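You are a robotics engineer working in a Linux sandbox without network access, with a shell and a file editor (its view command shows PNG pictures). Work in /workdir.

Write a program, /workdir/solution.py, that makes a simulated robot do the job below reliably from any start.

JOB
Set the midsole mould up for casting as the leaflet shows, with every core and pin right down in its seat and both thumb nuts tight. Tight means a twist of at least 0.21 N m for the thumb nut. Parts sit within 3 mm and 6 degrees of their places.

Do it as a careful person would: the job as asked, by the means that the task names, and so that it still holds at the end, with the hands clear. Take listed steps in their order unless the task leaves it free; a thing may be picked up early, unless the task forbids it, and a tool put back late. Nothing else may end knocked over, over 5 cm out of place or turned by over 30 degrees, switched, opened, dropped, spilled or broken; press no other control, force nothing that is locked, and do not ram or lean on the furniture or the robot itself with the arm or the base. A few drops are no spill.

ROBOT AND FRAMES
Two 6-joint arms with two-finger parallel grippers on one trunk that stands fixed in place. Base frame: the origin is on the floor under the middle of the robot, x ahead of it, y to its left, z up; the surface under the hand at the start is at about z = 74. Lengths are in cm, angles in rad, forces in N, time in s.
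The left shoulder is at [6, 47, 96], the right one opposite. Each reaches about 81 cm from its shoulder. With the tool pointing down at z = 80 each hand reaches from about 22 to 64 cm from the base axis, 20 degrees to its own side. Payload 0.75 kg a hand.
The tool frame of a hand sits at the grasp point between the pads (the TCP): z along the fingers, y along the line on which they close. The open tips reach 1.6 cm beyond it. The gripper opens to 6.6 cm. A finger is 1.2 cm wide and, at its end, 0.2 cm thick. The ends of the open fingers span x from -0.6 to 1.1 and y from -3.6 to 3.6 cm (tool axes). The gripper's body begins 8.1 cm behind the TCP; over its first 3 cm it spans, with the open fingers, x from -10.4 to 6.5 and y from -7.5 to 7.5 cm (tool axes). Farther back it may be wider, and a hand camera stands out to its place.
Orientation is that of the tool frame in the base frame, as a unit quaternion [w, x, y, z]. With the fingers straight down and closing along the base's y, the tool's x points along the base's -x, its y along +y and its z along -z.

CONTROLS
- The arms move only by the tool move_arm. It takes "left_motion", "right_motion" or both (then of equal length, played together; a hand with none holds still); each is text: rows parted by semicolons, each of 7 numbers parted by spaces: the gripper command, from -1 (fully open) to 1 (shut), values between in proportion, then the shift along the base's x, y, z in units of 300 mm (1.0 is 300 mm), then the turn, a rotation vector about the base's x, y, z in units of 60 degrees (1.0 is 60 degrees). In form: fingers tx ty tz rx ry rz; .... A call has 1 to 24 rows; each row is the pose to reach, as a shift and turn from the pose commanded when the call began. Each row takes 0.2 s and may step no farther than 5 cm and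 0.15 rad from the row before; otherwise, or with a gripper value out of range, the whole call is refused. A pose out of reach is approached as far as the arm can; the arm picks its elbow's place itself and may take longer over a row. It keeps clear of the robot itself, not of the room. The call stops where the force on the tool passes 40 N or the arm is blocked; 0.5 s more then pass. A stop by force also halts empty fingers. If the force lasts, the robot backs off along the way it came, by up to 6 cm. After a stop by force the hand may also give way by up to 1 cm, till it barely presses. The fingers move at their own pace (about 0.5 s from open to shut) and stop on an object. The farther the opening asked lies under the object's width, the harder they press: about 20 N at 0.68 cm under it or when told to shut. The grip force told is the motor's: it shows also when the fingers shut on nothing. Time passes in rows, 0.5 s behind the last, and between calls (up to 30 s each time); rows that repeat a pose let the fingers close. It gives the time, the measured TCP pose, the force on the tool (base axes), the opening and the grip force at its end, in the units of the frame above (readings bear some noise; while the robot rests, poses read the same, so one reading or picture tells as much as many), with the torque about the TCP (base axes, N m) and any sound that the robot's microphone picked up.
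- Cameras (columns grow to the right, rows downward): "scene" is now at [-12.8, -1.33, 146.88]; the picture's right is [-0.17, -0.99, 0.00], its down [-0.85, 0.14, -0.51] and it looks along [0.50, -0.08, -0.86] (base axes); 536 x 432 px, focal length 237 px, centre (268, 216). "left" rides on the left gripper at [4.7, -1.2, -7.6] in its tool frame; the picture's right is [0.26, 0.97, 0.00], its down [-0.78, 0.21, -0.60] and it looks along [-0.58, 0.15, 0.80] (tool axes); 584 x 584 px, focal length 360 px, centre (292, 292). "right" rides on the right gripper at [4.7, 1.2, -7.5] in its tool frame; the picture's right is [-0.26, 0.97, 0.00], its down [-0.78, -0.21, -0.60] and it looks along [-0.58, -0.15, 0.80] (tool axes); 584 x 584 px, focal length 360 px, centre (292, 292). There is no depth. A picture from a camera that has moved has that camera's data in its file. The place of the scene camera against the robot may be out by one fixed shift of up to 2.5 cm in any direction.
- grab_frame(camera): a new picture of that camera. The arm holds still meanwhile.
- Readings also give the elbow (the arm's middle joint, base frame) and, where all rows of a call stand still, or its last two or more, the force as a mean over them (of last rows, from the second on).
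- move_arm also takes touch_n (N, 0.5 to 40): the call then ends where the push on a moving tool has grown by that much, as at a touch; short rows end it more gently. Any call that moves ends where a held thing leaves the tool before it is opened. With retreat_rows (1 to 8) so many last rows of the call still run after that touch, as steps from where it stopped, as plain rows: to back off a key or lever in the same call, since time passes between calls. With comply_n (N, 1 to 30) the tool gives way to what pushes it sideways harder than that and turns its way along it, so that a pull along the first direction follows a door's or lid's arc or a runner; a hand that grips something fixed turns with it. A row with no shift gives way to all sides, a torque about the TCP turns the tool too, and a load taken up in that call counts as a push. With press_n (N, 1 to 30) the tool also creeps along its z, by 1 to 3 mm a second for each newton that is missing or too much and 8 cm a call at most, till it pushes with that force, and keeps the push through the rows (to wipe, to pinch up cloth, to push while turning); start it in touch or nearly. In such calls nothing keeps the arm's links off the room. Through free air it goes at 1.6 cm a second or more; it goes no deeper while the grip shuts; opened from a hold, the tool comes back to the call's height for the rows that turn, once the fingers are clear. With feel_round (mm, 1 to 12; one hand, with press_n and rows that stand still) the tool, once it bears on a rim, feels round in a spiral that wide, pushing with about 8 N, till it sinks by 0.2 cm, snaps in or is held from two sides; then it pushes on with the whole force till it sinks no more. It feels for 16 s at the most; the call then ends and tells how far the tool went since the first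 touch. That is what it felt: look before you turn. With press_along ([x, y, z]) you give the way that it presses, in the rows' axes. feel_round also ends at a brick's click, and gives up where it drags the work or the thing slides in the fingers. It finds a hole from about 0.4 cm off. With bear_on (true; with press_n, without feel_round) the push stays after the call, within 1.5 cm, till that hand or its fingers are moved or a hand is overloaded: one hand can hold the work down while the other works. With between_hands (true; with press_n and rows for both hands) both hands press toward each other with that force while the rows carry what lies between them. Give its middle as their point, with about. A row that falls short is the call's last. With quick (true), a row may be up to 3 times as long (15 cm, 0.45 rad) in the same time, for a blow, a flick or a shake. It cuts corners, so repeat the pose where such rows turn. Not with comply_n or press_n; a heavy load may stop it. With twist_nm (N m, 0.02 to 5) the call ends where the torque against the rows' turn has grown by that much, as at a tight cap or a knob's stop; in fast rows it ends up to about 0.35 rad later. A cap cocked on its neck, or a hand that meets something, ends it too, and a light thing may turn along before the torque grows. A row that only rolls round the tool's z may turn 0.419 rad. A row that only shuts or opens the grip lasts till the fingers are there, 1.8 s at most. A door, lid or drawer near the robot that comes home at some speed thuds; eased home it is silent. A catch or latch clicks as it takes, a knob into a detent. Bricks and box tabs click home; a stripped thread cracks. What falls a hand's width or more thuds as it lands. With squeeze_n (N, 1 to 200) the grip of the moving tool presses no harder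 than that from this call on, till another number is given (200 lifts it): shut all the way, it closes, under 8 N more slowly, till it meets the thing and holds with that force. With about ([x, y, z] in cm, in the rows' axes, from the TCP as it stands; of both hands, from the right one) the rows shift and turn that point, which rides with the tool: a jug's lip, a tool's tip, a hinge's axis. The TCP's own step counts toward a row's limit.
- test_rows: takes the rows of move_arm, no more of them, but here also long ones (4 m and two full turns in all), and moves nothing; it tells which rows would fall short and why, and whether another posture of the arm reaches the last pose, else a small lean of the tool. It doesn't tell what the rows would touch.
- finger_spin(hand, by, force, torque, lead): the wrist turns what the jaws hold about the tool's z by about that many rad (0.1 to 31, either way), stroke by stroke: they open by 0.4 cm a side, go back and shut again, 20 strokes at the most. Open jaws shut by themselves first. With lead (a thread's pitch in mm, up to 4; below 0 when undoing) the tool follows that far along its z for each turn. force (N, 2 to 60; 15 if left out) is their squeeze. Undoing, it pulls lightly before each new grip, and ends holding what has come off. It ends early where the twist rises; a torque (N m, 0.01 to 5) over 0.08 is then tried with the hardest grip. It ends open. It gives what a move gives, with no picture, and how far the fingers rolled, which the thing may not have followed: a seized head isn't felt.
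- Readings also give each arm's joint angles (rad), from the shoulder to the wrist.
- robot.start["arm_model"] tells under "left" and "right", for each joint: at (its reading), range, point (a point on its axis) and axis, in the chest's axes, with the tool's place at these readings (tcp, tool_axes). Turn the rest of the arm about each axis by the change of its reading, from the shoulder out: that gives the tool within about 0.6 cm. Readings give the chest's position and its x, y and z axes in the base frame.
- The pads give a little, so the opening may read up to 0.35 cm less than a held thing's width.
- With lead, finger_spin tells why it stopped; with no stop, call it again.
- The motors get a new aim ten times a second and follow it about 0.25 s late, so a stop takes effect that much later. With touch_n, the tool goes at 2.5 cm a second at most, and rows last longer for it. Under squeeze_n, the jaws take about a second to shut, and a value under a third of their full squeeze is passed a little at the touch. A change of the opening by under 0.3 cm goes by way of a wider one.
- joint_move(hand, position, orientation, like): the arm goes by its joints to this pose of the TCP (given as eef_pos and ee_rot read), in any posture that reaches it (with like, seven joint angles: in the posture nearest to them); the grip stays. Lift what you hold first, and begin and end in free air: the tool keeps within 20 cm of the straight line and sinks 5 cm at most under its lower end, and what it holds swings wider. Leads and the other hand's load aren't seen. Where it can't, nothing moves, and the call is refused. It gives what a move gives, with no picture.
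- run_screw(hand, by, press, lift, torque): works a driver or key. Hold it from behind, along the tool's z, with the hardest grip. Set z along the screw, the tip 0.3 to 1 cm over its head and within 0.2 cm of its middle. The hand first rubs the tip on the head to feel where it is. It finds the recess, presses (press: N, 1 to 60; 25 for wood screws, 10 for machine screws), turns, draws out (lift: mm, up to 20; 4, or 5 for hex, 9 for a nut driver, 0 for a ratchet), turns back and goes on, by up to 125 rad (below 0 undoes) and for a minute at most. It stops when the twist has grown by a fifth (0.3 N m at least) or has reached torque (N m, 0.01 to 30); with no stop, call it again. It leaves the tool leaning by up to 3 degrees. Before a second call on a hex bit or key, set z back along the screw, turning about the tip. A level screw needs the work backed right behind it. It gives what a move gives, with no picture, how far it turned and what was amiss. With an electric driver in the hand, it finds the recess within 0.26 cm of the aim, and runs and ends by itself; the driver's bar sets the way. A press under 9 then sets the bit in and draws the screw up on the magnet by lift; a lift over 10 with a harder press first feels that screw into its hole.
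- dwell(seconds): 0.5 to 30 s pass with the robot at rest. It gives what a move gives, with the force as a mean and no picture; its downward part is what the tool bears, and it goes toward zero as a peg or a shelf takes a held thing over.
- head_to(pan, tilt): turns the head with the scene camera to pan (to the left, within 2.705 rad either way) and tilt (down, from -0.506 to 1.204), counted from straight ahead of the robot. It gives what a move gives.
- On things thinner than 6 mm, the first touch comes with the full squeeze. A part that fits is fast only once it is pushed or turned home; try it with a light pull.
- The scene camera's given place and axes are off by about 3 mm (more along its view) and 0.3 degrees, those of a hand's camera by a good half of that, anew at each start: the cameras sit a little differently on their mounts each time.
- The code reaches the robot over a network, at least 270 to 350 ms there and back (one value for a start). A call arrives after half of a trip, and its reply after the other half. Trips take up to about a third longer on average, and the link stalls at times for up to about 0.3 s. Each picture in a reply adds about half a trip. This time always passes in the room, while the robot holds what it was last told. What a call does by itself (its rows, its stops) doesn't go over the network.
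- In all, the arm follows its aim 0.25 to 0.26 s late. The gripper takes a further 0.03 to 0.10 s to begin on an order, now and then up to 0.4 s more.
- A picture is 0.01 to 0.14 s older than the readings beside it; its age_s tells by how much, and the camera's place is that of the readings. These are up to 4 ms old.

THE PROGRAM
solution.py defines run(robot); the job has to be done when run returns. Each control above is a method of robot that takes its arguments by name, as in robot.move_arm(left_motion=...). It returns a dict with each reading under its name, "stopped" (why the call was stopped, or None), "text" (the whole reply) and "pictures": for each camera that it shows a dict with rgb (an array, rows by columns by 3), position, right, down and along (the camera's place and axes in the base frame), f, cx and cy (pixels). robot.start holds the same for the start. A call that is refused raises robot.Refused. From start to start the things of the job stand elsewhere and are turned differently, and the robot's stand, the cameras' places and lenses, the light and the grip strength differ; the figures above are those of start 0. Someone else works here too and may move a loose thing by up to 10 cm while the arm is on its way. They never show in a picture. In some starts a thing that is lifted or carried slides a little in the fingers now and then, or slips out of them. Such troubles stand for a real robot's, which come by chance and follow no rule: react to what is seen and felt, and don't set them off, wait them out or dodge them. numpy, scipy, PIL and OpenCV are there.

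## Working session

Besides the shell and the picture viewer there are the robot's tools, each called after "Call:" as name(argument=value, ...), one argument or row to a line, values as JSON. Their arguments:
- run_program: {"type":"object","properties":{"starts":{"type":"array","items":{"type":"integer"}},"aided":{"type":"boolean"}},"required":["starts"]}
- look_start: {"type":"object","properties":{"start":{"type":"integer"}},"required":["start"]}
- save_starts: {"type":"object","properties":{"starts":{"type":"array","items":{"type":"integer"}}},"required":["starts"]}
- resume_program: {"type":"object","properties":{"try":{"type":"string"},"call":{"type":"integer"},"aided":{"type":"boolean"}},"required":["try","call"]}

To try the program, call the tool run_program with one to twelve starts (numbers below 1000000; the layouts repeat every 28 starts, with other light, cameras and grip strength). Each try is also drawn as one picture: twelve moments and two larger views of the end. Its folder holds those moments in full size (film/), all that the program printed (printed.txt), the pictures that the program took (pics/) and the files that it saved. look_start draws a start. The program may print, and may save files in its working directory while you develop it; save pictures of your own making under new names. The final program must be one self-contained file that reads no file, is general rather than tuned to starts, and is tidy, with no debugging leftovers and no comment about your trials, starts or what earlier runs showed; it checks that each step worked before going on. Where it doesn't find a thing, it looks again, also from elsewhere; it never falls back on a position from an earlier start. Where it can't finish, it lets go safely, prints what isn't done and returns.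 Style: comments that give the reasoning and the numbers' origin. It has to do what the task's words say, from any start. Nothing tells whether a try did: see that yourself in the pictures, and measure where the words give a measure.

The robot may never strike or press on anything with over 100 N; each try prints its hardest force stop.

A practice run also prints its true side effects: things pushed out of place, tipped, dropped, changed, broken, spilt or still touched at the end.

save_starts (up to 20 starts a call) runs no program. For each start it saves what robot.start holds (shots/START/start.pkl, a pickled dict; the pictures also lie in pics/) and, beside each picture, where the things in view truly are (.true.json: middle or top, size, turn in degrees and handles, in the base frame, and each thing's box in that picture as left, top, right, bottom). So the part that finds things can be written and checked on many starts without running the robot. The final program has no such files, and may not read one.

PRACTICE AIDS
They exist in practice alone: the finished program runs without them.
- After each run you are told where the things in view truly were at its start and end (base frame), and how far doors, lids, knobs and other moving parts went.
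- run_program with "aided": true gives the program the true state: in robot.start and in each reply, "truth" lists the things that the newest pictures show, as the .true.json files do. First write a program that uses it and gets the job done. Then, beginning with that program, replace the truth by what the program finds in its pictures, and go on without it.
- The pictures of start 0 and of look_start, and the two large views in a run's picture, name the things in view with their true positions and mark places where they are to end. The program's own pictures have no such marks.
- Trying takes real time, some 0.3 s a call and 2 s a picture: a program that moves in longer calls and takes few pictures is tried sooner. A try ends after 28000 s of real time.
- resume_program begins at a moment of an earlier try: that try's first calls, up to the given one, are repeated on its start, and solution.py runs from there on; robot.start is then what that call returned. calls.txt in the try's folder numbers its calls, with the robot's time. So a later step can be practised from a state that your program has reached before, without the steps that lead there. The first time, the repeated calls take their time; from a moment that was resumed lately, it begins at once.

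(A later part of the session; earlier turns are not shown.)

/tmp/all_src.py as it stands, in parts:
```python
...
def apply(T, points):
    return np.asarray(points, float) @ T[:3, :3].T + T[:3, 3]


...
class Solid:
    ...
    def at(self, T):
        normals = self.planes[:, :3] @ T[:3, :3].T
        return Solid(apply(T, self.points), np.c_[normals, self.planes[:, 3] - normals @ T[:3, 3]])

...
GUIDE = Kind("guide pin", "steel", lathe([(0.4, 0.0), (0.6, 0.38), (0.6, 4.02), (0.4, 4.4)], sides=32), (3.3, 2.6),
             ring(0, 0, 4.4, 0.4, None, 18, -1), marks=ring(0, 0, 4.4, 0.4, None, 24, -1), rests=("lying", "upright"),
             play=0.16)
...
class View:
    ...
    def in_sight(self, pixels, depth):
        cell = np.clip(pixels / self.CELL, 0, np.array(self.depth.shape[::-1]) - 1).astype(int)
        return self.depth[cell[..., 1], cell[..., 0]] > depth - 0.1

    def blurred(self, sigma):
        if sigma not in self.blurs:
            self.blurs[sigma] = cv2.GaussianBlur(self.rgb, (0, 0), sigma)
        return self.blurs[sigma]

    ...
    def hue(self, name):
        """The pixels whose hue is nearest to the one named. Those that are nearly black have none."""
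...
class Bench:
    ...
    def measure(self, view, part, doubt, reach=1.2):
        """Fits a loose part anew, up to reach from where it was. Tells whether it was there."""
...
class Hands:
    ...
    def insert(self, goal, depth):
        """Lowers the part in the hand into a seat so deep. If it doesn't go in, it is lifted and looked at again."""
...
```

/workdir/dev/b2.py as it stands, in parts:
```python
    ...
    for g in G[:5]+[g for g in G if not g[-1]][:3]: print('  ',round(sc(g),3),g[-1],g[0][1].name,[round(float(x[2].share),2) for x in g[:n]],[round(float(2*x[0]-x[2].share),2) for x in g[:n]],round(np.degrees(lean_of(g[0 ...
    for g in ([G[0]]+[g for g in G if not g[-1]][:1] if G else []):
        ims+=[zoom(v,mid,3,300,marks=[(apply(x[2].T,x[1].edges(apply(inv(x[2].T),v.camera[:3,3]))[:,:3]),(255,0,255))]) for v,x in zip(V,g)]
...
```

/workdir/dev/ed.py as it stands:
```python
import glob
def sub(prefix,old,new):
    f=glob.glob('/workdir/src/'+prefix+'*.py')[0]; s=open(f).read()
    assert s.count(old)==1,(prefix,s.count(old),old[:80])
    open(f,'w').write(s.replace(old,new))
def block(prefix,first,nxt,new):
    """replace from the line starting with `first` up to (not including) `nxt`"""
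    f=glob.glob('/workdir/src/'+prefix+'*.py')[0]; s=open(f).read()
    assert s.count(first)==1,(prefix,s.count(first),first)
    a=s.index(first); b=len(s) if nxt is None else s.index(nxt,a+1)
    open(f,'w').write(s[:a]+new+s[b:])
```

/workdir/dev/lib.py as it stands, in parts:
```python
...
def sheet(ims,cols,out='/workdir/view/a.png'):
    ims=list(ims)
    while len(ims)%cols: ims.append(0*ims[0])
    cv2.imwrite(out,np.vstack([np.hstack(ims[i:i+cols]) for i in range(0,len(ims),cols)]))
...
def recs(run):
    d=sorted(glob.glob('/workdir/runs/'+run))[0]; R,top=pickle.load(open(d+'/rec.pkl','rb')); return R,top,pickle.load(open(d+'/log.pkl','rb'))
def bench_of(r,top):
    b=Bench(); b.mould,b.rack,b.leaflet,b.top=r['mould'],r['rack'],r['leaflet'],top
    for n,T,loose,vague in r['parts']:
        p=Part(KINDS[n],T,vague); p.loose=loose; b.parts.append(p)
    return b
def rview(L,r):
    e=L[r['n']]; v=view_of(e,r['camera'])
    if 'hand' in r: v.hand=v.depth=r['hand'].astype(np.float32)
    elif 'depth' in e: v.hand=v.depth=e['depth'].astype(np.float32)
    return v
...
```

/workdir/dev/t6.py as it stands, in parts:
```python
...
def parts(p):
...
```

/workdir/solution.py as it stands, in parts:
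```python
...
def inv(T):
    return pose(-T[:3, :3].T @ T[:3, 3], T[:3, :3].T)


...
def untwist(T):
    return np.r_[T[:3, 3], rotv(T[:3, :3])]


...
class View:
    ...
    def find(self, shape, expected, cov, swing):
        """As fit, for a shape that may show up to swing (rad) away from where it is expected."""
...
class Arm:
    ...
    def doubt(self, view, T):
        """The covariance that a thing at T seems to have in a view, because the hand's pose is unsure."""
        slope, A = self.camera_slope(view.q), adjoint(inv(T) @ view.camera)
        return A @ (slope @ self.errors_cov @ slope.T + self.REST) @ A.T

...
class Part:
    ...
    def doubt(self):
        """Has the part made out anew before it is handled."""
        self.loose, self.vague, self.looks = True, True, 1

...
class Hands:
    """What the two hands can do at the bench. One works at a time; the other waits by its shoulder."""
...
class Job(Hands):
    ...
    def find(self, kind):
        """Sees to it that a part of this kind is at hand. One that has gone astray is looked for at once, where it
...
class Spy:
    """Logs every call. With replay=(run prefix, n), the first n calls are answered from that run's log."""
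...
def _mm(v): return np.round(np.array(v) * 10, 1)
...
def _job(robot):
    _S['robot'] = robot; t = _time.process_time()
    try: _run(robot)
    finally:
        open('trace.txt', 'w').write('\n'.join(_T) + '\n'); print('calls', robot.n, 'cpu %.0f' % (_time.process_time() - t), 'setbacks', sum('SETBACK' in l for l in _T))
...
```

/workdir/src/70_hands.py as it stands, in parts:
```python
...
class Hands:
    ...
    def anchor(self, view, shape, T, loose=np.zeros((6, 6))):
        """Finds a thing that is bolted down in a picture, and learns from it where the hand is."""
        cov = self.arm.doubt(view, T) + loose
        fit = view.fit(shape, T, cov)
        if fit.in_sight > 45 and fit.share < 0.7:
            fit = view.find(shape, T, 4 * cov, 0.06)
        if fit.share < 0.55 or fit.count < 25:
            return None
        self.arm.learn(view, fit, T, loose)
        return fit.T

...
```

```bash
cd /workdir; cat dev/spy.py dev/st.py; sed -n 1,111p src/00_head.py | grep -n -i -E "HUES|MIXES|GREY|steel" ; grep -n -A12 -E "^HUES" src/*.py
```

```text
# ---- development only
import pickle as _pk, glob as _gl, copy as _cp, traceback as _tb
np.set_printoptions(precision=3, suppress=True, linewidth=200)
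def _strip(o):
    o = dict(o); o['pictures'] = {k: {a: b for a, b in p.items() if a != 'rgb'} for k, p in o.get('pictures', {}).items()}
    return o
class _Refused(Exception): pass
class EndOfLog(BaseException): pass
class Spy:
    """Logs every call. With replay=(run prefix, n), the first n calls are answered from that run's log."""
    def __init__(s, robot, replay=None):
        s.robot, s.log, s.n, s.old, s.upto = robot, [], 0, [], 0
        s.Refused = robot.Refused if robot else _Refused
        if replay:
            folder = sorted(_gl.glob('/workdir/runs/' + replay[0] + '*'))[0]
            s.old = _pk.load(open(folder + '/log.pkl', 'rb')); s.upto = len(s.old) - 1 if replay[1] is None else replay[1]
            s.folder = folder
            s.start = s.load(0); s.log.append(s.old[0])
        else:
            s.start = robot.start; s.keep('start', {}, s.start)
    def load(s, n):
        e = s.old[n]; o = _cp.deepcopy(e['out'])
        for k, p in o['pictures'].items(): p['rgb'] = cv2.imdecode(e['jpg'][k], 1)
        return o
    def keep(s, name, kw, out):
        s.log.append(dict(name=name, kw=kw, out=_strip(out), jpg={k: cv2.imencode('.webp', p['rgb'], [cv2.IMWRITE_WEBP_QUALITY, 101])[1] if 0 else cv2.imencode('.png', p['rgb'], [cv2.IMWRITE_PNG_COMPRESSION, 1])[1] for k, p in out.get('pictures', {}).items()}))
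    def __getattr__(s, name):
        def call(**kw):
            if s.n < s.upto:
                s.n += 1
                assert s.old[s.n]['name'] == name, (s.n, s.old[s.n]['name'], name)
                s.log.append(s.old[s.n]); return s.load(s.n)
            if s.robot is None: raise EndOfLog()
            out = getattr(s.robot, name)(**kw); s.n += 1; s.keep(name, kw, out)
            return out
        return call
    def things(s, name):
        for e in s.log[::-1]:
            T = e['out'].get('truth'); T = T['things'] if isinstance(T, dict) else T
            got = [t for t in T or [] if t['name'] == name]
            if got: return got
        return []
    def dump(s): _pk.dump(s.log, open('log.pkl', 'wb'))
def spied(job, replay=None):
    def run(robot):
        spy = Spy(robot, replay)
        try: job(spy)
        except Exception: _tb.print_exc(file=__import__('sys').stdout)
        finally: spy.dump()
    return run
"""st.py RUN [N..]: replays with the run's own program; pickles the job's state when call N is reached, and at every Missing/no-free-way -> /tmp/state/RUN_N.pkl"""
import sys,os,pickle,glob; os.makedirs('/tmp/state',exist_ok=True); os.chdir('/tmp')
RUN=sys.argv[1]; NS=set(map(int,sys.argv[2:]))
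exec(compile(open(glob.glob('/workdir/runs/'+RUN)[0]+'/solution.py').read(),'sol','exec'))
class P(pickle.Pickler):
    def persistent_id(self,o):
        if isinstance(o,Kind): return ('kind',o.name)
        if isinstance(o,Spy): return ('robot','')
        if callable(o) and getattr(o,'__name__','')=='edges': return ('edges',o.__self__.name)
def save(tag=''):
    n=_S['robot'].n; P(open('/tmp/state/%s_%d.pkl'%(RUN,n),'wb')).dump(_S['job']); print('saved',n,tag,flush=True)
_i=Job.__init__
def _i2(s,r): _i(s,r); _S['job']=s
Job.__init__=_i2
_s=Setback.__init__
def _s2(s,*a):
    _s(s,*a)
    if not NS: save(a)
Setback.__init__=_s2
_l=Arm.look
def _l2(s):
    v=_l(s)
    if _S['robot'].n in NS: save()
    return v
Arm.look=_l2
try: _job(Spy(None,(RUN,max(NS)+1 if NS else None)))
except EndOfLog: print('end of log')
src/10_solids.py:86:HUES = {"bench": (-0.32, -0.2), "steel": (0.0, 0.0), "red": (1.6, -0.3), "brass": (0.25, -1.25), "blue": (-1.0, 0.75),
src/10_solids.py-87-        "green": (-1.5, -0.7)}
src/10_solids.py-88-
src/10_solids.py-89-
src/10_solids.py-90-def edges(points, along, toward, colour=GREY, weight=1.0, either=False):
src/10_solids.py-91-    """A table of edge points: place (0:3), direction (3:6), the side on which the colour is stronger (6:9), that
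src/10_solids.py-92-    colour (9:12), weight (12), and whether either side may be the stronger one (13)."""
src/10_solids.py-93-    count = len(points)
src/10_solids.py-94-    columns = [np.broadcast_to(np.asarray(c, float), (count, 3)) for c in (points, along, toward, colour)]
src/10_solids.py-95-    return np.column_stack(columns + [np.full(count, weight), np.full(count, float(either))])
src/10_solids.py-96-
src/10_solids.py-97-
src/10_solids.py-98-def ring(x, y, z, a, b=None, count=16, outward=1, **style):
```

```bash
cd /workdir; cat > dev/b4.py <<'E'
import sys,os,pickle,glob; os.chdir('/tmp')
RUN=sys.argv[1]
exec(compile(open('/workdir/runs/'+RUN+'/solution.py').read(),'sol','exec'))
_a=Hands.anchor
def _a2(s,view,shape,T,loose=np.zeros((6,6))):
    cov=s.arm.doubt(view,T)+loose
    fit=view.fit(shape,T,cov)
    if fit.in_sight>45 and fit.share<0.7:
        f2=view.find(shape,T,4*cov,0.06)
        m=lambda f:(lambda x:np.sqrt(x@np.linalg.solve(cov+f.cov,x)))(untwist(inv(T)@f.T))
        print(RUN,view.n,'rack' if shape is rack_edges else 'mould' if shape is mould_edges else 'plate','%.2f/%d sc %.1f m %.1f -> %.2f/%d sc %.1f m %.1f'%(fit.share,fit.count,fit.score,m(fit),f2.share,f2.count,f2.score,m(f2)),_mm((f2.T-fit.T)[:3,3]),flush=True)
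    return _a(s,view,shape,T,loose)
Hands.anchor=_a2
try: _job(Spy(None,(RUN,None)))
except EndOfLog: print('end of log')
E
time (for s in 7 0 1 2 6 12; do echo 028_start$s; done | OMP_NUM_THREADS=1 xargs -P2 -n1 python3 dev/b4.py > /tmp/b4.txt 2>&1); grep -v "rack" /tmp/b4.txt | awk '{print}' | head -90; grep -c rack /tmp/b4.txt
```

```text
028_start0 14 mould 0.46/29 sc 9.9 m 0.6 -> 0.66/47 sc 19.7 m 1.7 [ 3.8 -1.8  1.1]
028_start7 261 plate 0.23/20 sc -2.7 m 1.0 -> 0.89/72 sc 42.3 m 2.9 [ 1.1 -0.9  1.7]
028_start7 493 plate 0.60/61 sc 18.5 m 0.9 -> 0.61/68 sc 29.6 m 4.7 [-3.1  0.6  3.4]
028_start7 495 plate 0.29/24 sc 0.8 m 0.9 -> 0.66/50 sc 19.6 m 2.9 [ 1.9 -1.2 -1. ]
calls 754 cpu 60 setbacks 0
the fingers didn't close on the thumb nut
028_start1 176 mould 0.23/10 sc -3.0 m 0.5 -> 0.53/25 sc 6.9 m 2.0 [-0.7 -0.3 -1.7]
028_start7 557 plate 0.46/119 sc 26.7 m 1.5 -> 0.88/221 sc 114.7 m 6.5 [ 2.2 -3.9 -2.7]
028_start1 283 plate 0.69/37 sc 21.4 m 0.8 -> 0.71/39 sc 22.9 m 0.9 [-0. -0. -0.]
028_start1 307 plate 0.70/34 sc 19.7 m 0.8 -> 0.74/36 sc 21.3 m 1.2 [ 0.1  0.  -0.2]
028_start1 331 plate 0.68/35 sc 20.2 m 1.5 -> 0.68/36 sc 20.9 m 1.6 [ 0. -0. -0.]
028_start7 574 plate 0.40/22 sc 4.5 m 1.5 -> 0.83/43 sc 22.9 m 3.2 [-0.1 -2.4  0.8]
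028_start1 355 plate 0.68/41 sc 23.8 m 1.7 -> 0.68/41 sc 24.0 m 1.8 [ 0. -0. -0.]
028_start1 377 plate 0.60/31 sc 16.1 m 1.8 -> 0.60/30 sc 15.6 m 1.9 [ 0.  -0.  -0.1]
028_start1 416 plate 0.66/44 sc 22.2 m 2.1 -> 0.73/44 sc 20.7 m 2.6 [ 0.3 -0.4 -0.6]
028_start7 721 plate 0.69/55 sc 31.0 m 1.9 -> 0.81/64 sc 35.9 m 2.3 [ 0.4 -0.1 -0.4]
calls 900 cpu 113 setbacks 1
calls 755 cpu 55 setbacks 0
028_start6 101 mould 0.64/75 sc 37.2 m 0.4 -> 0.64/75 sc 36.9 m 0.4 [ 0. -0. -0.]
028_start2 283 plate 0.63/34 sc 17.5 m 1.2 -> 0.83/44 sc 22.8 m 2.1 [ 0.5  0.1 -0.4]
028_start2 427 plate 0.62/49 sc 17.4 m 1.4 -> 0.84/65 sc 30.6 m 2.3 [ 1.  -0.1 -0.8]
028_start6 343 plate 0.70/46 sc 25.8 m 1.1 -> 0.73/48 sc 27.6 m 1.2 [ 0.1 -0.  -0. ]
028_start6 368 plate 0.69/47 sc 26.2 m 1.0 -> 0.70/48 sc 27.1 m 1.0 [ 0.1 -0.  -0.1]
028_start6 397 plate 0.68/47 sc 25.8 m 1.0 -> 0.68/47 sc 25.8 m 1.1 [ 0.1 -0.  -0.1]
028_start2 641 plate 0.70/46 sc 22.8 m 1.0 -> 0.70/45 sc 22.5 m 1.1 [ 0.1  0.  -0.1]
028_start2 732 plate 0.56/33 sc 7.4 m 0.5 -> 0.61/36 sc 10.0 m 1.1 [ 0.2 -0.5  0. ]
calls 751 cpu 53 setbacks 0
calls 765 cpu 53 setbacks 0
028_start12 588 plate 0.68/48 sc 25.8 m 1.1 -> 0.70/47 sc 26.4 m 1.2 [ 0.1  0.1 -0.1]
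calls 702 cpu 54 setbacks 0
3
real	3m43.454s
user	6m29.144s
sys	0m2.956s
```

```bash
cd /workdir; python3 - <<'E'
import sys; sys.path.insert(0,'dev')
from ed import *
sub('70','''            fit = view.find(shape, T, 4 * cov, 0.06)
''','''            # Farther off, a long edge may lock onto its neighbour, so such a fit has to be clearly better.
            wide = view.find(shape, T, 4 * cov, 0.06)
            fit = wide if wide.share > max(fit.share + 0.15, 0.62) else fit
''')
E
sed -i 's/for g in (\[G\[0\]\]+\[g for g in G if not g\[-1\]\]\[:1\] if G else \[\]):/for g in (G[:3] if G else []):/' dev/b2.py; python3 dev/b2.py 028_start21 0 | head -3; grep -n "MOULD_BASE =" src/*
```

```text
[(753, 'something red'), (767, 'something red'), (781, 'something red'), (795, 'something red'), (809, 'something red'), (823, 'something red'), (837, 'something red'), (851, 'something red'), (865, 'something red'), (879, 'something red'), (893, 'something red')]
case 0 753 something red [ 43.047 -22.537  75.   ] -> core pin 90 [ 43.13  -22.435  74.63 ]
   0.757 False core pin [0.86, 0.77, 0.61] [0.75, 0.78, 0.78] 90 [ 42.08 -19.87  74.67]
src/20_shapes.py:23:MOULD_BASE = box((-15.5, 15.5), (-6.5, 6.5), (-MOULD_HEIGHT, -3.0))
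```

View /workdir/view/a.png

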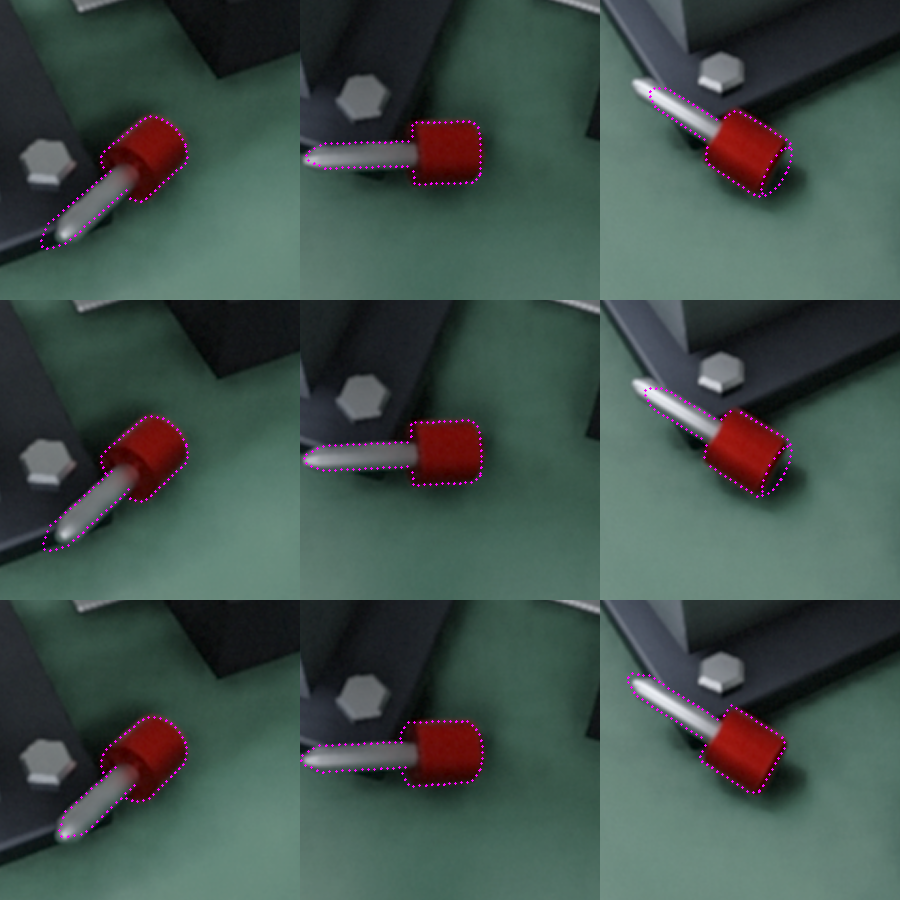

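```bash
cd /workdir; grep -n -E "SETBACK|guide pin|make_out|overview" runs/028_start27/trace.txt | grep -v -E "push|circle|height" | cut -c1-165 | sed -n 1,75p
```

```text
2:   0     0  overview
173: 122     0 TAKE guide pin right cost 0.9 tilt0.52 az1.37 st0.4 | tilt0.52 az0.79 st0.1 tip [0.4 0.  2.6] 
175: 125     0    measure guide pin True 0.89/64 moved [0.5 0.9 0.5] at [ 51.  -44.4  74.9] yaw 78.9+-17.2 TRUE [51.2, -43.6, 77.0] y-90 t0
192: 144   346   sink guide pin True 7
196: 147     0 TAKE guide pin right cost 0.2 tilt0.26 az0.39 st0.0 | tilt0.26 az0.98 st0.1 tip [0.2 0.  2.5] 
198: 149     0    measure guide pin True 0.92/61 moved [-0.1  0.5  0.2] at [ 51.  -40.7  74.8] yaw 20.9+-17.2 TRUE [51.2, -39.8, 77.0] y-90 t0
204: 155     0 SETBACK in follow : the way leads out of reach
209: 161   385 TAKE guide pin right cost 0.3 tilt0.26 az0.78 st0.1 | tilt0.26 az0.98 st0.1 tip [0.2 0.  2.5] 
211: 163     0    measure guide pin True 0.90/61 moved [0.2 0.1 0.3] at [ 46.5 -44.5  74.8] yaw 44.0+-17.2 TRUE [46.8, -43.6, 77.0] y-90 t0
229: 182   438   sink guide pin True 8
233: 185     0 TAKE guide pin right cost 0.1 tilt0.17 az1.18 st0.1 | tilt0.17 az0.79 st0.0 tip [0.1 0.  2.5] 
235: 187     0    measure guide pin False 0.32/23 moved [0. 0. 0.] at [ 36.2 -25.6  74. ] yaw 67.5+-5.7 TRUE [38.0, -23.5, 74.6] y-54 t90
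240: 187     0 SETBACK in take : the guide pin isn't where it was
246: 195     0    make_out guide pin [ 36.2 -25.6  76.2] views [191, 193, 195]
247: 195     0    gone guide pin [ 36.2 -25.6  74. ]
252: 197     0    new guide pin [ 41.3 -19.6  75.6] yaw 7 lean 98 
257: 203     0    make_out guide pin [ 41.5 -21.8  75.3] views [199, 201, 203]
258: 203     0    gone guide pin [ 41.3 -19.6  75.6]
263: 205     0    new guide pin [ 43.9 -33.6  75.3] yaw 3 lean 93 
268: 211     0    make_out guide pin [ 44.  -35.8  75.2] views [207, 209, 211]
269: 211     0    gone guide pin [ 43.9 -33.6  75.3]
270: 211     0    new guide pin [ 43.8 -37.7  76.2] yaw 0 lean 88 TRUE [38.0, -23.5, 74.6] y-54 t90
271: 211     0 TAKE guide pin right cost 6.2 tilt-0.34 az1.56 st0.5 | tilt1.05 az-0.79 st0.7 tip [0.2 0.  3.2] 
273: 213     0    measure guide pin True 0.50/32 moved [-4.2 -3.9 -0.1] at [ 43.3 -38.1  76.2] yaw 3.1+-2.9 TRUE [38.0, -23.5, 74.6] y-54 t90
278: 218   530 SETBACK in take : the fingers didn't close on the guide pin
284: 226     0    make_out guide pin [ 43.3 -35.9  76.3] views [222, 224, 226]
285: 226     0    gone guide pin [ 43.3 -38.1  76.2]
286: 226     0  overview
301: 233     0    new guide pin [ 54.5 -19.3  74.7] yaw -2 lean 91 
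306: 239     0    make_out guide pin [ 54.4 -21.5  74.7] views [235, 237, 239]
307: 239     0    gone guide pin [ 54.5 -19.3  74.7]
312: 241     0    new guide pin [ 51.8 -31.7  77.6] yaw 179 lean 92 
317: 247     0    make_out guide pin [ 51.8 -29.5  77.6] views [243, 245, 247]
318: 247     0    gone guide pin [ 51.8 -31.7  77.6]
336: 263     0    new guide pin [ 53.6 -16.9  78.8] yaw 7 lean 97 
341: 271     0    make_out guide pin [ 53.8 -19.1  78.5] views [267, 269, 271]
342: 271     0    gone guide pin [ 53.6 -16.9  78.8]
349: 275     0    new guide pin [44.3  3.6 78.2] yaw 87 lean 86 
354: 283     0    make_out guide pin [46.5  3.5 78.4] views [277, 281, 283]
355: 283     0    gone guide pin [44.3  3.6 78.2]
362: 287     0    new guide pin [ 53.7 -23.7  72.6] yaw -1 lean 10 
367: 293     0    make_out guide pin [ 53.6 -23.3  74.7] views [289, 291, 293]
368: 293     0    gone guide pin [ 53.7 -23.7  72.6]
373: 295     0    new guide pin [41.7  6.7 75.4] yaw 2 lean 95 
378: 304     0    make_out guide pin [41.8  4.5 75.2] views [297, 302, 304]
379: 304     0    gone guide pin [41.7  6.7 75.4]
384: 308     0    new guide pin [ 36.2 -26.   74.2] yaw 127 lean 89 
389: 314     0    make_out guide pin [ 37.9 -24.7  74.2] views [310, 312, 314]
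390: 314     0    gone guide pin [ 36.2 -26.   74.2]
391: 314     0    new guide pin [ 39.6 -23.1  74.6] yaw 126 lean 90 TRUE [38.0, -23.5, 74.6] y-54 t90
392: 314     0 TAKE guide pin right cost 4.1 tilt0.10 az2.20 st0.2 | tilt0.20 az-0.00 st0.2 tip [0.  0.  2.2] RELAY [ 33. -23.]
393: 316     0    measure guide pin True 0.55/48 moved [ 0.3 -1.8 -0.1] at [ 39.6 -23.3  74.6] yaw -53.7+-2.9 TRUE [38.0, -23.5, 74.6] y-54 t90
403: 331   860 TAKE guide pin right cost 6.1 tilt-0.52 az1.57 st0.0 | tilt1.05 az-0.79 st0.7 tip [0.  0.  3.3] 
404: 333     0    measure guide pin True 0.94/83 moved [-0.8  0.2 -0.4] at [ 33.  -23.2  74.6] yaw 100.2+-5.7 TRUE [33.3, -20.1, 74.6] y-180 t90
418: 346   897   sink guide pin True 5
839: 890     0    make_out something red [ 46.3 -25.1  75. ] views [886, 888, 890]
```

```bash
cd /workdir; sed -n 196,208p runs/028_start27/trace.txt | cut -c1-170; cat > dev/b5.py <<'E'
exec(open('/workdir/dev/lib.py').read())
R,top,L=recs('028_start27')
ims=[]
for n in (187,197,205,233,263,308):
    r=[r for r in R if r['what']=='notice' and r['n']==n][0]; b=bench_of(r,top); v=rview(L,r)
    light=v.blurred(0.9).mean(-1); ref=np.median(light[v.hue('bench')])
    m=v.hue('steel')&(light>0.75*ref)
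    im=np.uint8(255*(v.rgb[...,::-1]/255)**0.7); o=im.copy(); o[m]=(255,0,255)
    ims+=[cv2.resize(x[::-1,::-1],(390,390),interpolation=cv2.INTER_AREA) for x in (im,o)]
sheet(ims,4)
E
python3 dev/b5.py
```

```text
 147     0 TAKE guide pin right cost 0.2 tilt0.26 az0.39 st0.0 | tilt0.26 az0.98 st0.1 tip [0.2 0.  2.5] 
 149     0    learn r rack 0.90/55 innov [ 0.7 -0.4  0.2] rest [ 0.7 -0.4  0.2]
 149     0    measure guide pin True 0.92/61 moved [-0.1  0.5  0.2] at [ 51.  -40.7  74.8] yaw 20.9+-17.2 TRUE [51.2, -39.8, 77.0] y-90 t0
 152   364    settle [-0.9  0.8  1.9] -> [ 0.2  0.5 -0.5] 2 F [-5.4 -0.4  1.5]
 153   366    shut 1.04 32.8
 155     0    learn r rack 0.87/58 innov [-0.3  0.1  0.2] rest [-0.3  0.1  0.2]
 155     0    load 0.73/48 SLID vs grip [-1.3  0.2  9. ] lean 7.2 yaw 20.6 TRUE [51.2, -39.9, 79.0] y-81 t3
 155     0  insert at [-7.8 -3.9 -1.8]
 155     0 SETBACK in follow : the way leads out of reach
 155     0  recover
 156   372  lay
 158     0    load 0.74/50  vs grip [ 0.1  0.1 -0.1] lean 0.2 yaw 33.6 TRUE [36.2, -25.1, 77.5] y-68 t7
 159   381    push [2.1 2.1 5.4] goal z 73.65 F [-1.4 -1.4 12. ] w 1.04 TRUE [36.3, -24.8, 76.2] y-69 t11
```

View /workdir/view/a.png

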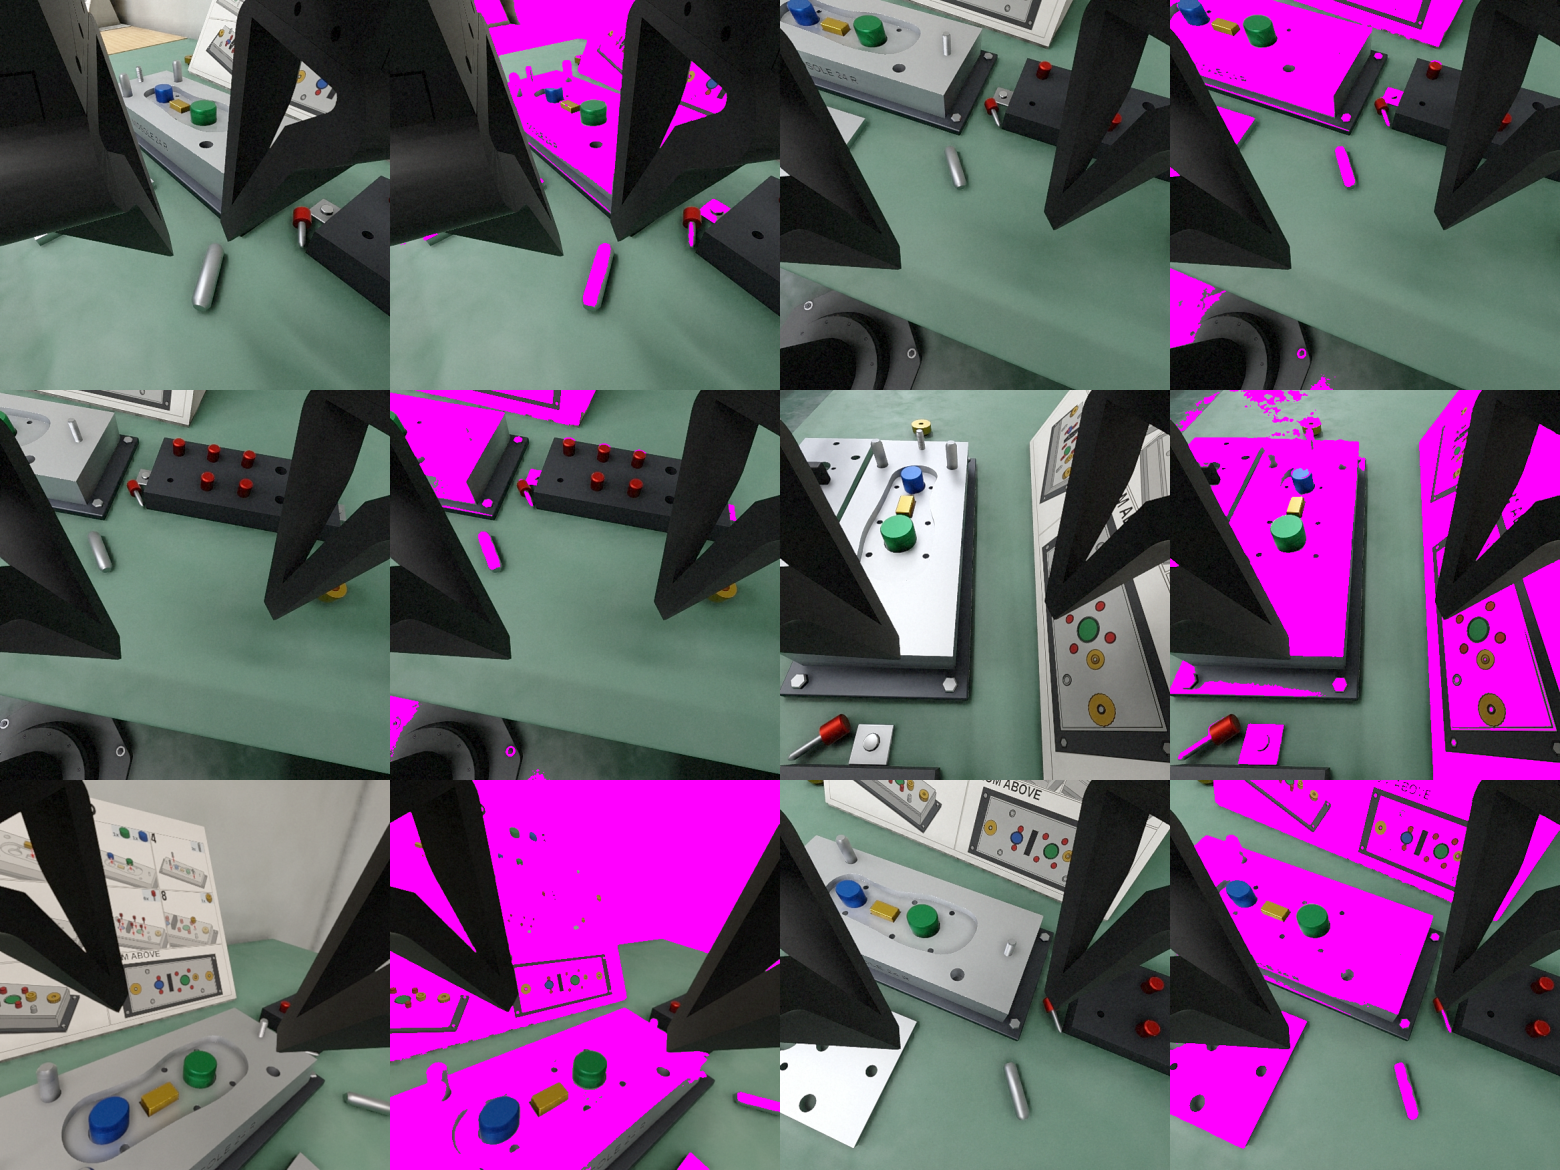

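```bash
cd /workdir; grep -H "SLID" runs/02[678]_start*/trace.txt | sed 's/runs\///; s/\/trace.txt//' | awk '{print}' | cut -c1-150 | python3 -c "
import sys,re
for l in sys.stdin:
    print(re.sub(r'\s+',' ',l))
" | head -100
```

```text
026_start1: 119 0 load 0.85/55 SLID vs grip [-0.4 0.2 1.2] lean 0.2 yaw 89.7 TRUE [48.6, -1.9, 79.1] y88 t0 
026_start10: 151 0 load 0.81/48 SLID vs grip [ 0.7 -0.1 3.1] lean 2.1 yaw 89.9 TRUE [48.4, -1.9, 78.7] y-88 t3 
026_start2: 64 0 load 0.86/61 SLID vs grip [ 0.8 0.3 -0.6] lean 2.4 yaw 64.3 TRUE [42.6, -30.8, 77.5] y-109 t1 
026_start2: 66 0 load 0.93/62 SLID vs grip [-1. -0.4 1.4] lean 0.8 yaw 89.8 TRUE [48.3, -10.1, 78.8] y-84 t0 
026_start25: 126 0 load 0.82/36 SLID vs grip [-1.6 -0. 3.1] lean 3.2 yaw 90.2 TRUE [43.0, -1.9, 78.5] y91 t1 
026_start25: 128 0 load 0.91/40 SLID vs grip [ 0.2 -0. 0.3] lean 2.0 yaw 89.4 TRUE [43.5, -2.0, 79.2] y90 t4 
026_start6: 58 0 load 0.89/58 SLID vs grip [ 1. 0.3 -1. ] lean 2.2 yaw 10.1 TRUE [39.4, -26.5, 77.5] y-169 t1 
027_start11: 44 0 load 0.88/54 SLID vs grip [-0.5 -0. 1. ] lean 1.6 yaw 121.6 TRUE [41.9, -44.3, 76.7] y-58 t0 
027_start11: 58 0 load 1.00/44 SLID vs grip [ 0.5 0.2 -0.8] lean 5.4 yaw -89.3 TRUE [57.6, -6.0, 77.7] y91 t2 
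027_start11: 60 0 load 1.00/60 SLID vs grip [-0.5 -0.2 0.8] lean 4.5 yaw -89.9 TRUE [58.6, -5.3, 80.3] y90 t3 
027_start11: 839 0 load 0.97/54 SLID vs grip [ 0.6 -0.1 1. ] lean 2.5 yaw -21.6 TRUE [61.3, -35.9, 79.7] y-90 t1 
027_start11: 857 0 load 0.96/26 SLID vs grip [-1. 0.4 0. ] lean 88.0 yaw -43.4 TRUE [38.5, -5.7, 77.1] y38 t88 
027_start11: 878 0 load 0.96/23 SLID vs grip [ 1. -0.2 1.2] lean 4.9 yaw 158.5 TRUE [60.5, -1.9, 81.4] y-35 t4 
027_start11: 945 0 load 0.90/42 SLID vs grip [-0.2 1.6 0.6] lean 3.4 yaw 87.6 TRUE [56.9, -32.2, 79.6] y-93 t4 
027_start12: 20 0 load 0.96/35 SLID vs grip [-1.3 0. 0.7] lean 2.5 yaw -42.0 TRUE [33.5, -29.4, 77.0] y-42 t2 
027_start12: 595 0 load 0.98/30 SLID vs grip [-0.6 0.4 -0.4] lean 0.3 yaw -1.9 TRUE [51.3, -41.0, 79.8] y-90 t0 
027_start12: 671 0 load 0.81/26 SLID vs grip [ 0.1 -0.6 -1.1] lean 1.0 yaw 68.5 TRUE [46.2, -12.8, 81.5] y-24 t2 
027_start16: 24 0 load 0.91/33 SLID vs grip [-2. -0.2 1.9] lean 4.0 yaw 89.1 TRUE [48.3, -6.0, 78.8] y-91 t1 
027_start16: 48 0 load 1.00/42 SLID vs grip [-2.9 -0.2 2.3] lean 15.8 yaw 93.5 TRUE [48.4, -5.8, 79.5] y-86 t16 
027_start16: 219 0 load 0.81/51 SLID vs grip [ 1.2 0.6 -1.8] lean 1.0 yaw -12.7 TRUE [46.8, -43.6, 80.2] y-89 t1 
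027_start16: 904 0 load 0.95/60 SLID vs grip [-1.9 -0.2 1.1] lean 0.4 yaw 3.5 TRUE [56.1, -30.7, 77.1] y-55 t2 
027_start20: 21 0 load 0.93/39 SLID vs grip [-2.1 -0.1 2.1] lean 1.2 yaw -91.6 TRUE [33.7, -38.3, 76.9] y-91 t1 
027_start21: 21 0 load 0.95/35 SLID vs grip [-1.9 -0.2 1.7] lean 4.5 yaw 91.0 TRUE [48.0, -5.7, 78.6] y91 t1 
027_start27: 113 0 load 0.92/70 SLID vs grip [ 1. -0.3 -1.7] lean 0.9 yaw 78.6 TRUE [51.3, -43.6, 80.3] y-90 t1 
027_start27: 664 0 load 0.94/28 SLID vs grip [-1.2 0.6 0.2] lean 5.9 yaw 89.2 TRUE [50.5, -7.8, 81.2] y-16 t6 
027_start27: 692 0 load 0.97/30 SLID vs grip [ 0.7 -0.4 -0.9] lean 5.9 yaw 90.5 TRUE [50.6, -7.8, 81.4] y-13 t6 
027_start3: 28 0 load 0.95/42 SLID vs grip [-0.8 -0.2 2. ] lean 1.7 yaw 90.4 TRUE [48.1, -6.0, 78.5] y90 t2 
027_start3: 132 0 load 0.87/70 SLID vs grip [ 1.8 0.1 -4.1] lean 1.4 yaw 72.8 TRUE [51.2, -43.7, 80.2] y-89 t1 
027_start3: 697 0 load 0.90/30 SLID vs grip [-0.6 -0. -1. ] lean 0.8 yaw 22.7 TRUE [51.1, -35.9, 79.8] y-89 t1 
027_start3: 733 0 load 0.70/28 SLID vs grip [ 3.9 -0.4 -2. ] lean 9.2 yaw 90.3 TRUE [50.6, -8.0, 81.4] y-23 t2 
027_start4: 18 0 load 0.97/38 SLID vs grip [-2.1 -0.1 2.2] lean 2.5 yaw -53.9 TRUE [41.3, -42.0, 77.1] y-54 t1 
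027_start4: 21 0 load 0.97/36 SLID vs grip [-0.1 -0.1 2.3] lean 1.4 yaw 90.9 TRUE [47.9, -5.7, 78.3] y90 t3 
027_start4: 216 0 load 0.98/145 SLID vs grip [0.4 0.4 6.6] lean 3.4 yaw -89.9 TRUE [33.0, -0.8, 76.8] y-90 t3 
027_start4: 620 0 load 0.90/32 SLID vs grip [-0.2 -0.8 0.2] lean 0.5 yaw 80.2 TRUE [50.1, -2.0, 81.1] y2 t1 
027_start4: 725 0 load 0.89/28 SLID vs grip [ 1. -0.6 -0.2] lean 1.1 yaw 68.8 TRUE [46.0, -7.6, 81.4] y-36 t2 
027_start4: 769 0 load 0.97/65 SLID vs grip [-1.7 -0.1 2.4] lean 1.6 yaw -6.6 TRUE [56.0, -11.5, 77.6] y-98 t1 
027_start4: 784 0 load 0.90/59 SLID vs grip [ 4.1 -0.2 -1.2] lean 14.8 yaw -2.0 TRUE [48.5, -13.4, 81.2] y-94 t16 
027_start4: 799 0 load 0.96/68 SLID vs grip [-2.7 -0.1 0.4] lean 9.5 yaw -1.4 TRUE [48.7, -13.4, 80.9] y-98 t7 
027_start4: 814 0 load 0.92/69 SLID vs grip [ 6.1 -0.1 -3.8] lean 18.3 yaw -1.6 TRUE [48.3, -13.5, 81.0] y-100 t19 
027_start5: 749 0 load 0.90/35 SLID vs grip [-2.2 -0.2 1.3] lean 3.3 yaw 44.9 TRUE [56.0, -32.2, 79.5] y-90 t2 
027_start5: 779 0 load 0.98/34 SLID vs grip [-0.4 0.1 -0.8] lean 0.5 yaw 8.8 TRUE [51.8, -28.3, 79.8] y-90 t0 
027_start8: 75 0 load 0.99/56 SLID vs grip [-0.1 -0. 0.5] lean 7.3 yaw -90.8 TRUE [58.0, -5.6, 78.4] y-90 t10 
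027_start8: 878 0 load 0.73/43 SLID vs grip [ 0.9 -0.7 1.1] lean 87.8 yaw 167.6 TRUE [37.3, -0.2, 76.7] y-85 t88 
027_start8: 901 0 load 0.96/43 SLID vs grip [-1.2 -0.1 1.4] lean 1.9 yaw -12.0 TRUE [61.3, -28.5, 79.7] y-90 t1 
028_start0: 24 0 load 0.93/38 SLID vs grip [ 1.3 -0. 0.5] lean 1.5 yaw 161.5 TRUE [33.2, -34.1, 76.8] y-19 t2 
028_start0: 177 0 load 0.86/56 SLID vs grip [ 1.5 -0.2 -1.2] lean 1.6 yaw 31.5 TRUE [46.8, -43.6, 80.2] y-90 t1 
028_start0: 631 0 load 0.81/26 SLID vs grip [ 0.4 0.1 -0.8] lean 1.2 yaw 90.5 TRUE [46.6, -2.0, 81.7] y-44 t1 
028_start0: 652 0 load 0.93/33 SLID vs grip [ 0.7 0.3 -1. ] lean 1.3 yaw 90.5 TRUE [50.6, -7.8, 81.6] y-43 t1 
028_start0: 695 0 load 0.84/24 SLID vs grip [-1. -0. 0.6] lean 1.3 yaw 44.4 TRUE [46.8, -32.3, 79.8] y-89 t1 
028_start0: 736 0 load 0.98/62 SLID vs grip [-0.7 -0.4 2.3] lean 2.7 yaw 93.5 TRUE [40.3, -30.9, 77.5] y-109 t2 
028_start1: 110 0 load 0.87/74 SLID vs grip [ 1.5 0. -3.8] lean 1.0 yaw 79.2 TRUE [51.3, -43.7, 80.3] y-89 t1 
028_start1: 139 0 load 0.66/45 SLID vs grip [ 1.2 -0.6 -0.3] lean 2.4 yaw 46.6 TRUE [51.3, -40.0, 80.3] y-90 t2 
028_start1: 648 0 load 0.93/28 SLID vs grip [ 0.4 0.2 -1.4] lean 0.3 yaw 45.4 TRUE [50.9, -12.0, 81.4] y-88 t0 
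028_start1: 673 0 load 0.92/28 SLID vs grip [-0.6 0.2 -1. ] lean 2.6 yaw 67.8 TRUE [46.0, -7.9, 81.4] y-60 t0 
028_start1: 718 0 load 0.90/64 SLID vs grip [-0.7 -0.2 2.1] lean 1.1 yaw 0.1 TRUE [48.8, -13.6, 81.0] y-3 t2 
028_start1: 731 0 load 0.91/61 SLID vs grip [ 1.3 0.1 -1. ] lean 2.7 yaw 0.3 TRUE [48.5, -13.6, 81.0] y-4 t4 
028_start20: 55 0 load 0.91/50 SLID vs grip [0.5 0.2 0.3] lean 2.6 yaw 8.3 TRUE [29.0, -33.5, 77.2] y-169 t1 
028_start20: 168 0 load 0.72/44 SLID vs grip [ 0.8 -0.1 0.3] lean 2.5 yaw -46.0 TRUE [42.0, -43.4, 80.3] y-90 t3 
028_start20: 231 0 load 0.94/84 SLID vs grip [ 1.4 -0.1 -2.6] lean 0.9 yaw -30.6 TRUE [55.3, 15.5, 76.6] y90 t1 
028_start20: 685 0 load 0.52/29 SLID vs grip [ 2.2 1.1 -2.6] lean 96.2 yaw -123.2 TRUE [30.4, -0.2, 76.9] y146 t90 
028_start20: 688 0 load 0.77/44 SLID vs grip [ 0.4 1.2 -0.8] lean 6.4 yaw -23.0 TRUE [41.2, -11.4, 81.4] y35 t7 
028_start20: 690 0 load 0.90/51 SLID vs grip [-1.7 0.4 3.1] lean 4.5 yaw -23.3 TRUE [41.1, -11.7, 81.5] y36 t12 
028_start20: 709 0 load 0.49/28 SLID vs grip [-5. -1.7 7.7] lean 11.5 yaw -22.4 TRUE [41.3, -11.6, 81.8] y35 t14 
028_start20: 711 0 load 0.66/36 SLID vs grip [-0.6 -0.5 0.5] lean 3.5 yaw -21.6 TRUE [40.5, -11.4, 81.8] y36 t4 
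028_start20: 728 0 load 0.87/47 SLID vs grip [ 2. -0.2 -3.2] lean 1.1 yaw -19.5 TRUE [40.8, -11.6, 81.6] y37 t3 
028_start20: 770 0 load 0.72/38 SLID vs grip [-4.7 -1. 5.4] lean 79.4 yaw -27.7 TRUE [36.6, 22.9, 77.1] y56 t79 
028_start20: 772 0 load 0.80/41 SLID vs grip [ 0.2 -0.3 -0.8] lean 88.5 yaw 2.1 TRUE [36.7, 23.0, 76.6] y61 t90 
028_start20: 811 0 load 0.90/48 SLID vs grip [-1.5 0.2 1.5] lean 4.6 yaw -20.0 TRUE [41.2, -11.5, 81.7] y36 t7 
028_start21: 196 0 load 0.90/111 SLID vs grip [1.7 0.6 0.3] lean 3.7 yaw -90.6 TRUE [38.4, -7.0, 86.4] y-91 t4 
028_start21: 904 0 load 0.72/39 SLID vs grip [-2.7 0. 2.1] lean 86.9 yaw -82.4 TRUE [42.4, -22.6, 77.1] y22 t104 
028_start21: 907 0 load 0.84/47 SLID vs grip [ 3.2 0.2 -6. ] lean 7.6 yaw -22.0 TRUE [45.9, -11.8, 81.7] y67 t17 
028_start21: 933 0 load 0.91/53 SLID vs grip [ 2. 0.3 -4. ] lean 6.2 yaw -21.1 TRUE [46.0, -11.8, 81.7] y69 t13 
028_start21: 959 0 load 0.93/64 SLID vs grip [-0.1 0. 0.6] lean 2.7 yaw 90.1 TRUE [49.0, -13.6, 82.0] y9 t1 
028_start24: 600 0 load 0.94/28 SLID vs grip [-0.6 0.4 -0.2] lean 0.3 yaw 19.8 TRUE [46.3, -32.2, 79.9] y-90 t0 
028_start24: 680 0 load 0.97/62 SLID vs grip [-0.4 -0.2 1.2] lean 2.6 yaw -98.4 TRUE [31.0, -47.7, 77.5] y124 t0 
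028_start24: 696 0 load 0.92/57 SLID vs grip [ 3. 0.1 -1.4] lean 10.4 yaw -0.8 TRUE [43.5, -13.4, 80.9] y-137 t12 
028_start26: 159 0 load 0.85/64 SLID vs grip [-1.6 0.1 1.3] lean 3.4 yaw 33.7 TRUE [57.3, -4.1, 80.9] y-11 t3 
028_start26: 816 0 load 0.91/29 SLID vs grip [-1.6 0.4 0.7] lean 1.0 yaw 11.0 TRUE [56.2, -37.2, 79.8] y-91 t1 
028_start26: 884 0 load 0.87/27 SLID vs grip [-0.4 0.4 -0.5] lean 0.4 yaw 8.6 TRUE [51.8, -33.3, 79.8] y-90 t1 
028_start26: 909 0 load 0.95/61 SLID vs grip [-1.9 -0.3 2.1] lean 1.3 yaw 0.3 TRUE [53.4, -18.9, 80.2] y138 t2 
028_start27: 35 0 load 0.93/44 SLID vs grip [ 0.9 -0. 0.1] lean 1.6 yaw 90.0 TRUE [47.9, -5.8, 78.5] y-90 t2 
028_start27: 132 0 load 0.89/67 SLID vs grip [ 0.9 -0.3 -2. ] lean 0.1 yaw 79.9 TRUE [51.1, -43.7, 80.1] y-89 t0 
028_start27: 155 0 load 0.73/48 SLID vs grip [-1.3 0.2 9. ] lean 7.2 yaw 20.6 TRUE [51.2, -39.9, 79.0] y-81 t3 
028_start27: 323 0 load 0.94/67 SLID vs grip [-0.4 -0.1 0. ] lean 88.9 yaw -53.8 TRUE [38.1, -23.7, 76.8] y-53 t91 
028_start27: 898 0 load 0.71/43 SLID vs grip [-0.6 0.2 -2.1] lean 90.9 yaw -50.6 TRUE [45.6, -25.0, 76.8] y128 t89 
028_start27: 909 0 load 0.86/44 SLID vs grip [-2.2 0.6 0.1] lean 90.6 yaw -170.2 TRUE [35.1, -23.1, 76.9] y61 t90 
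028_start27: 932 0 load 0.89/46 SLID vs grip [ 1.2 0.3 -1.8] lean 1.7 yaw -23.7 TRUE [45.9, -11.8, 81.4] y41 t2 
028_start27: 959 0 load 0.97/61 SLID vs grip [-1.3 -0.3 1.6] lean 2.7 yaw 69.8 TRUE [38.2, -44.6, 77.5] y-36 t3 
028_start6: 52 0 load 0.93/57 SLID vs grip [1.2 0.3 2.1] lean 0.9 yaw 89.8 TRUE [48.5, -10.0, 79.1] y-90 t0 
028_start6: 629 0 load 0.90/28 SLID vs grip [-1. 0.3 0.3] lean 1.3 yaw 11.9 TRUE [51.1, -32.2, 79.7] y-90 t0 
028_start6: 653 0 load 0.99/31 SLID vs grip [ 0.2 0.1 -0.1] lean 1.8 yaw 90.6 TRUE [50.6, -7.9, 81.3] y-12 t1 
028_start6: 751 0 load 0.95/61 SLID vs grip [-1.1 -0.1 1.5] lean 0.6 yaw -14.4 TRUE [55.1, -46.3, 77.1] y42 t2 
028_start7: 587 0 load 0.88/66 SLID vs grip [-1.3 0. -0.5] lean 5.6 yaw 47.9 TRUE [42.1, 13.4, 76.0] y-112 t5 
028_start8: 177 0 load 0.94/71 SLID vs grip [-2. 0.5 1.7] lean 2.3 yaw 44.7 TRUE [54.5, 0.7, 80.7] y-1 t2 
028_start8: 817 0 load 0.89/49 SLID vs grip [-0.2 0.5 0.8] lean 2.6 yaw 54.8 TRUE [56.8, -36.2, 79.9] y-90 t1 
028_start8: 866 0 load 0.87/39 SLID vs grip [-2.3 1.2 2.1] lean 2.4 yaw -21.9 TRUE [61.1, -28.3, 79.5] y-89 t3 
028_start8: 881 0 load 0.76/38 SLID vs grip [ 7.5 -1. -8.5] lean 18.8 yaw 10.2 TRUE [55.7, -2.6, 80.6] y-61 t22 
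028_start8: 976 0 load 0.77/25 SLID vs grip [-1.1 0.4 -1.5] lean 5.6 yaw 60.7 TRUE [53.8, -27.6, 77.7] y56 t6 
```

```bash
cd /workdir; cat > dev/b6.py <<'E'
exec(open('/workdir/dev/lib.py').read())
for d in sorted(glob.glob('/workdir/runs/02[78]_start*/rec.pkl')):
    run=d.split('/')[3]; R,top,L=recs(run); out=[]
    for r in R:
        if r['what']=='measure' and r['parts'][r['index']][0]=='guide pin':
            b=bench_of(r,top); p=b.parts[r['index']]; v=rview(L,r); 
            if not b.measure(v,p,r['doubt'],*r['args']): continue
            light=v.blurred(0.9).mean(-1); ref=np.median(light[v.hue('bench')])
            cover=v.cover([GUIDE.body.at(p.T)]); dep=apply(inv(v.camera),p.middle)[2]
            ys,xs=np.nonzero(cover); vis=v.in_sight(np.c_[xs,ys].astype(float),dep-0.6); ys,xs=ys[vis],xs[vis]
            out.append('%.2f/%.2f/%.2f'%((v.hue('steel')&(light>0.75*ref))[ys,xs].mean(),(v.hue('steel')&(light>0.5*ref))[ys,xs].mean(),(light>0.6*ref)[ys,xs].mean()))
    print(run,out)
E
python3 dev/b6.py
```

```text
027_start11 []
027_start12 []
027_start16 []
027_start20 []
027_start21 []
027_start24 []
027_start26 []
027_start27 []
027_start3 []
027_start4 []
027_start5 []
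027_start8 []
028_start20 ['0.30/0.43/0.37', '0.28/0.42/0.36', '0.27/0.40/0.40', '0.29/0.42/0.42', '0.29/0.44/0.43']
028_start21 ['0.32/0.43/0.40', '0.32/0.43/0.39', '0.31/0.44/0.38', '0.24/0.31/0.37', '0.30/0.40/0.48', '0.30/0.39/0.47']
028_start27 ['0.18/0.25/0.30', '0.25/0.40/0.35', '0.22/0.27/0.41', '0.65/0.66/0.71', '0.79/0.81/0.94']
028_start7 ['0.28/0.40/0.39', '0.28/0.40/0.38', '0.26/0.36/0.40', '0.25/0.37/0.40', '0.27/0.37/0.46', '0.27/0.36/0.46', '0.27/0.37/0.45']
028_start8 ['0.09/0.31/0.23', '0.28/0.38/0.39', '0.27/0.37/0.37', '0.23/0.31/0.37']
```

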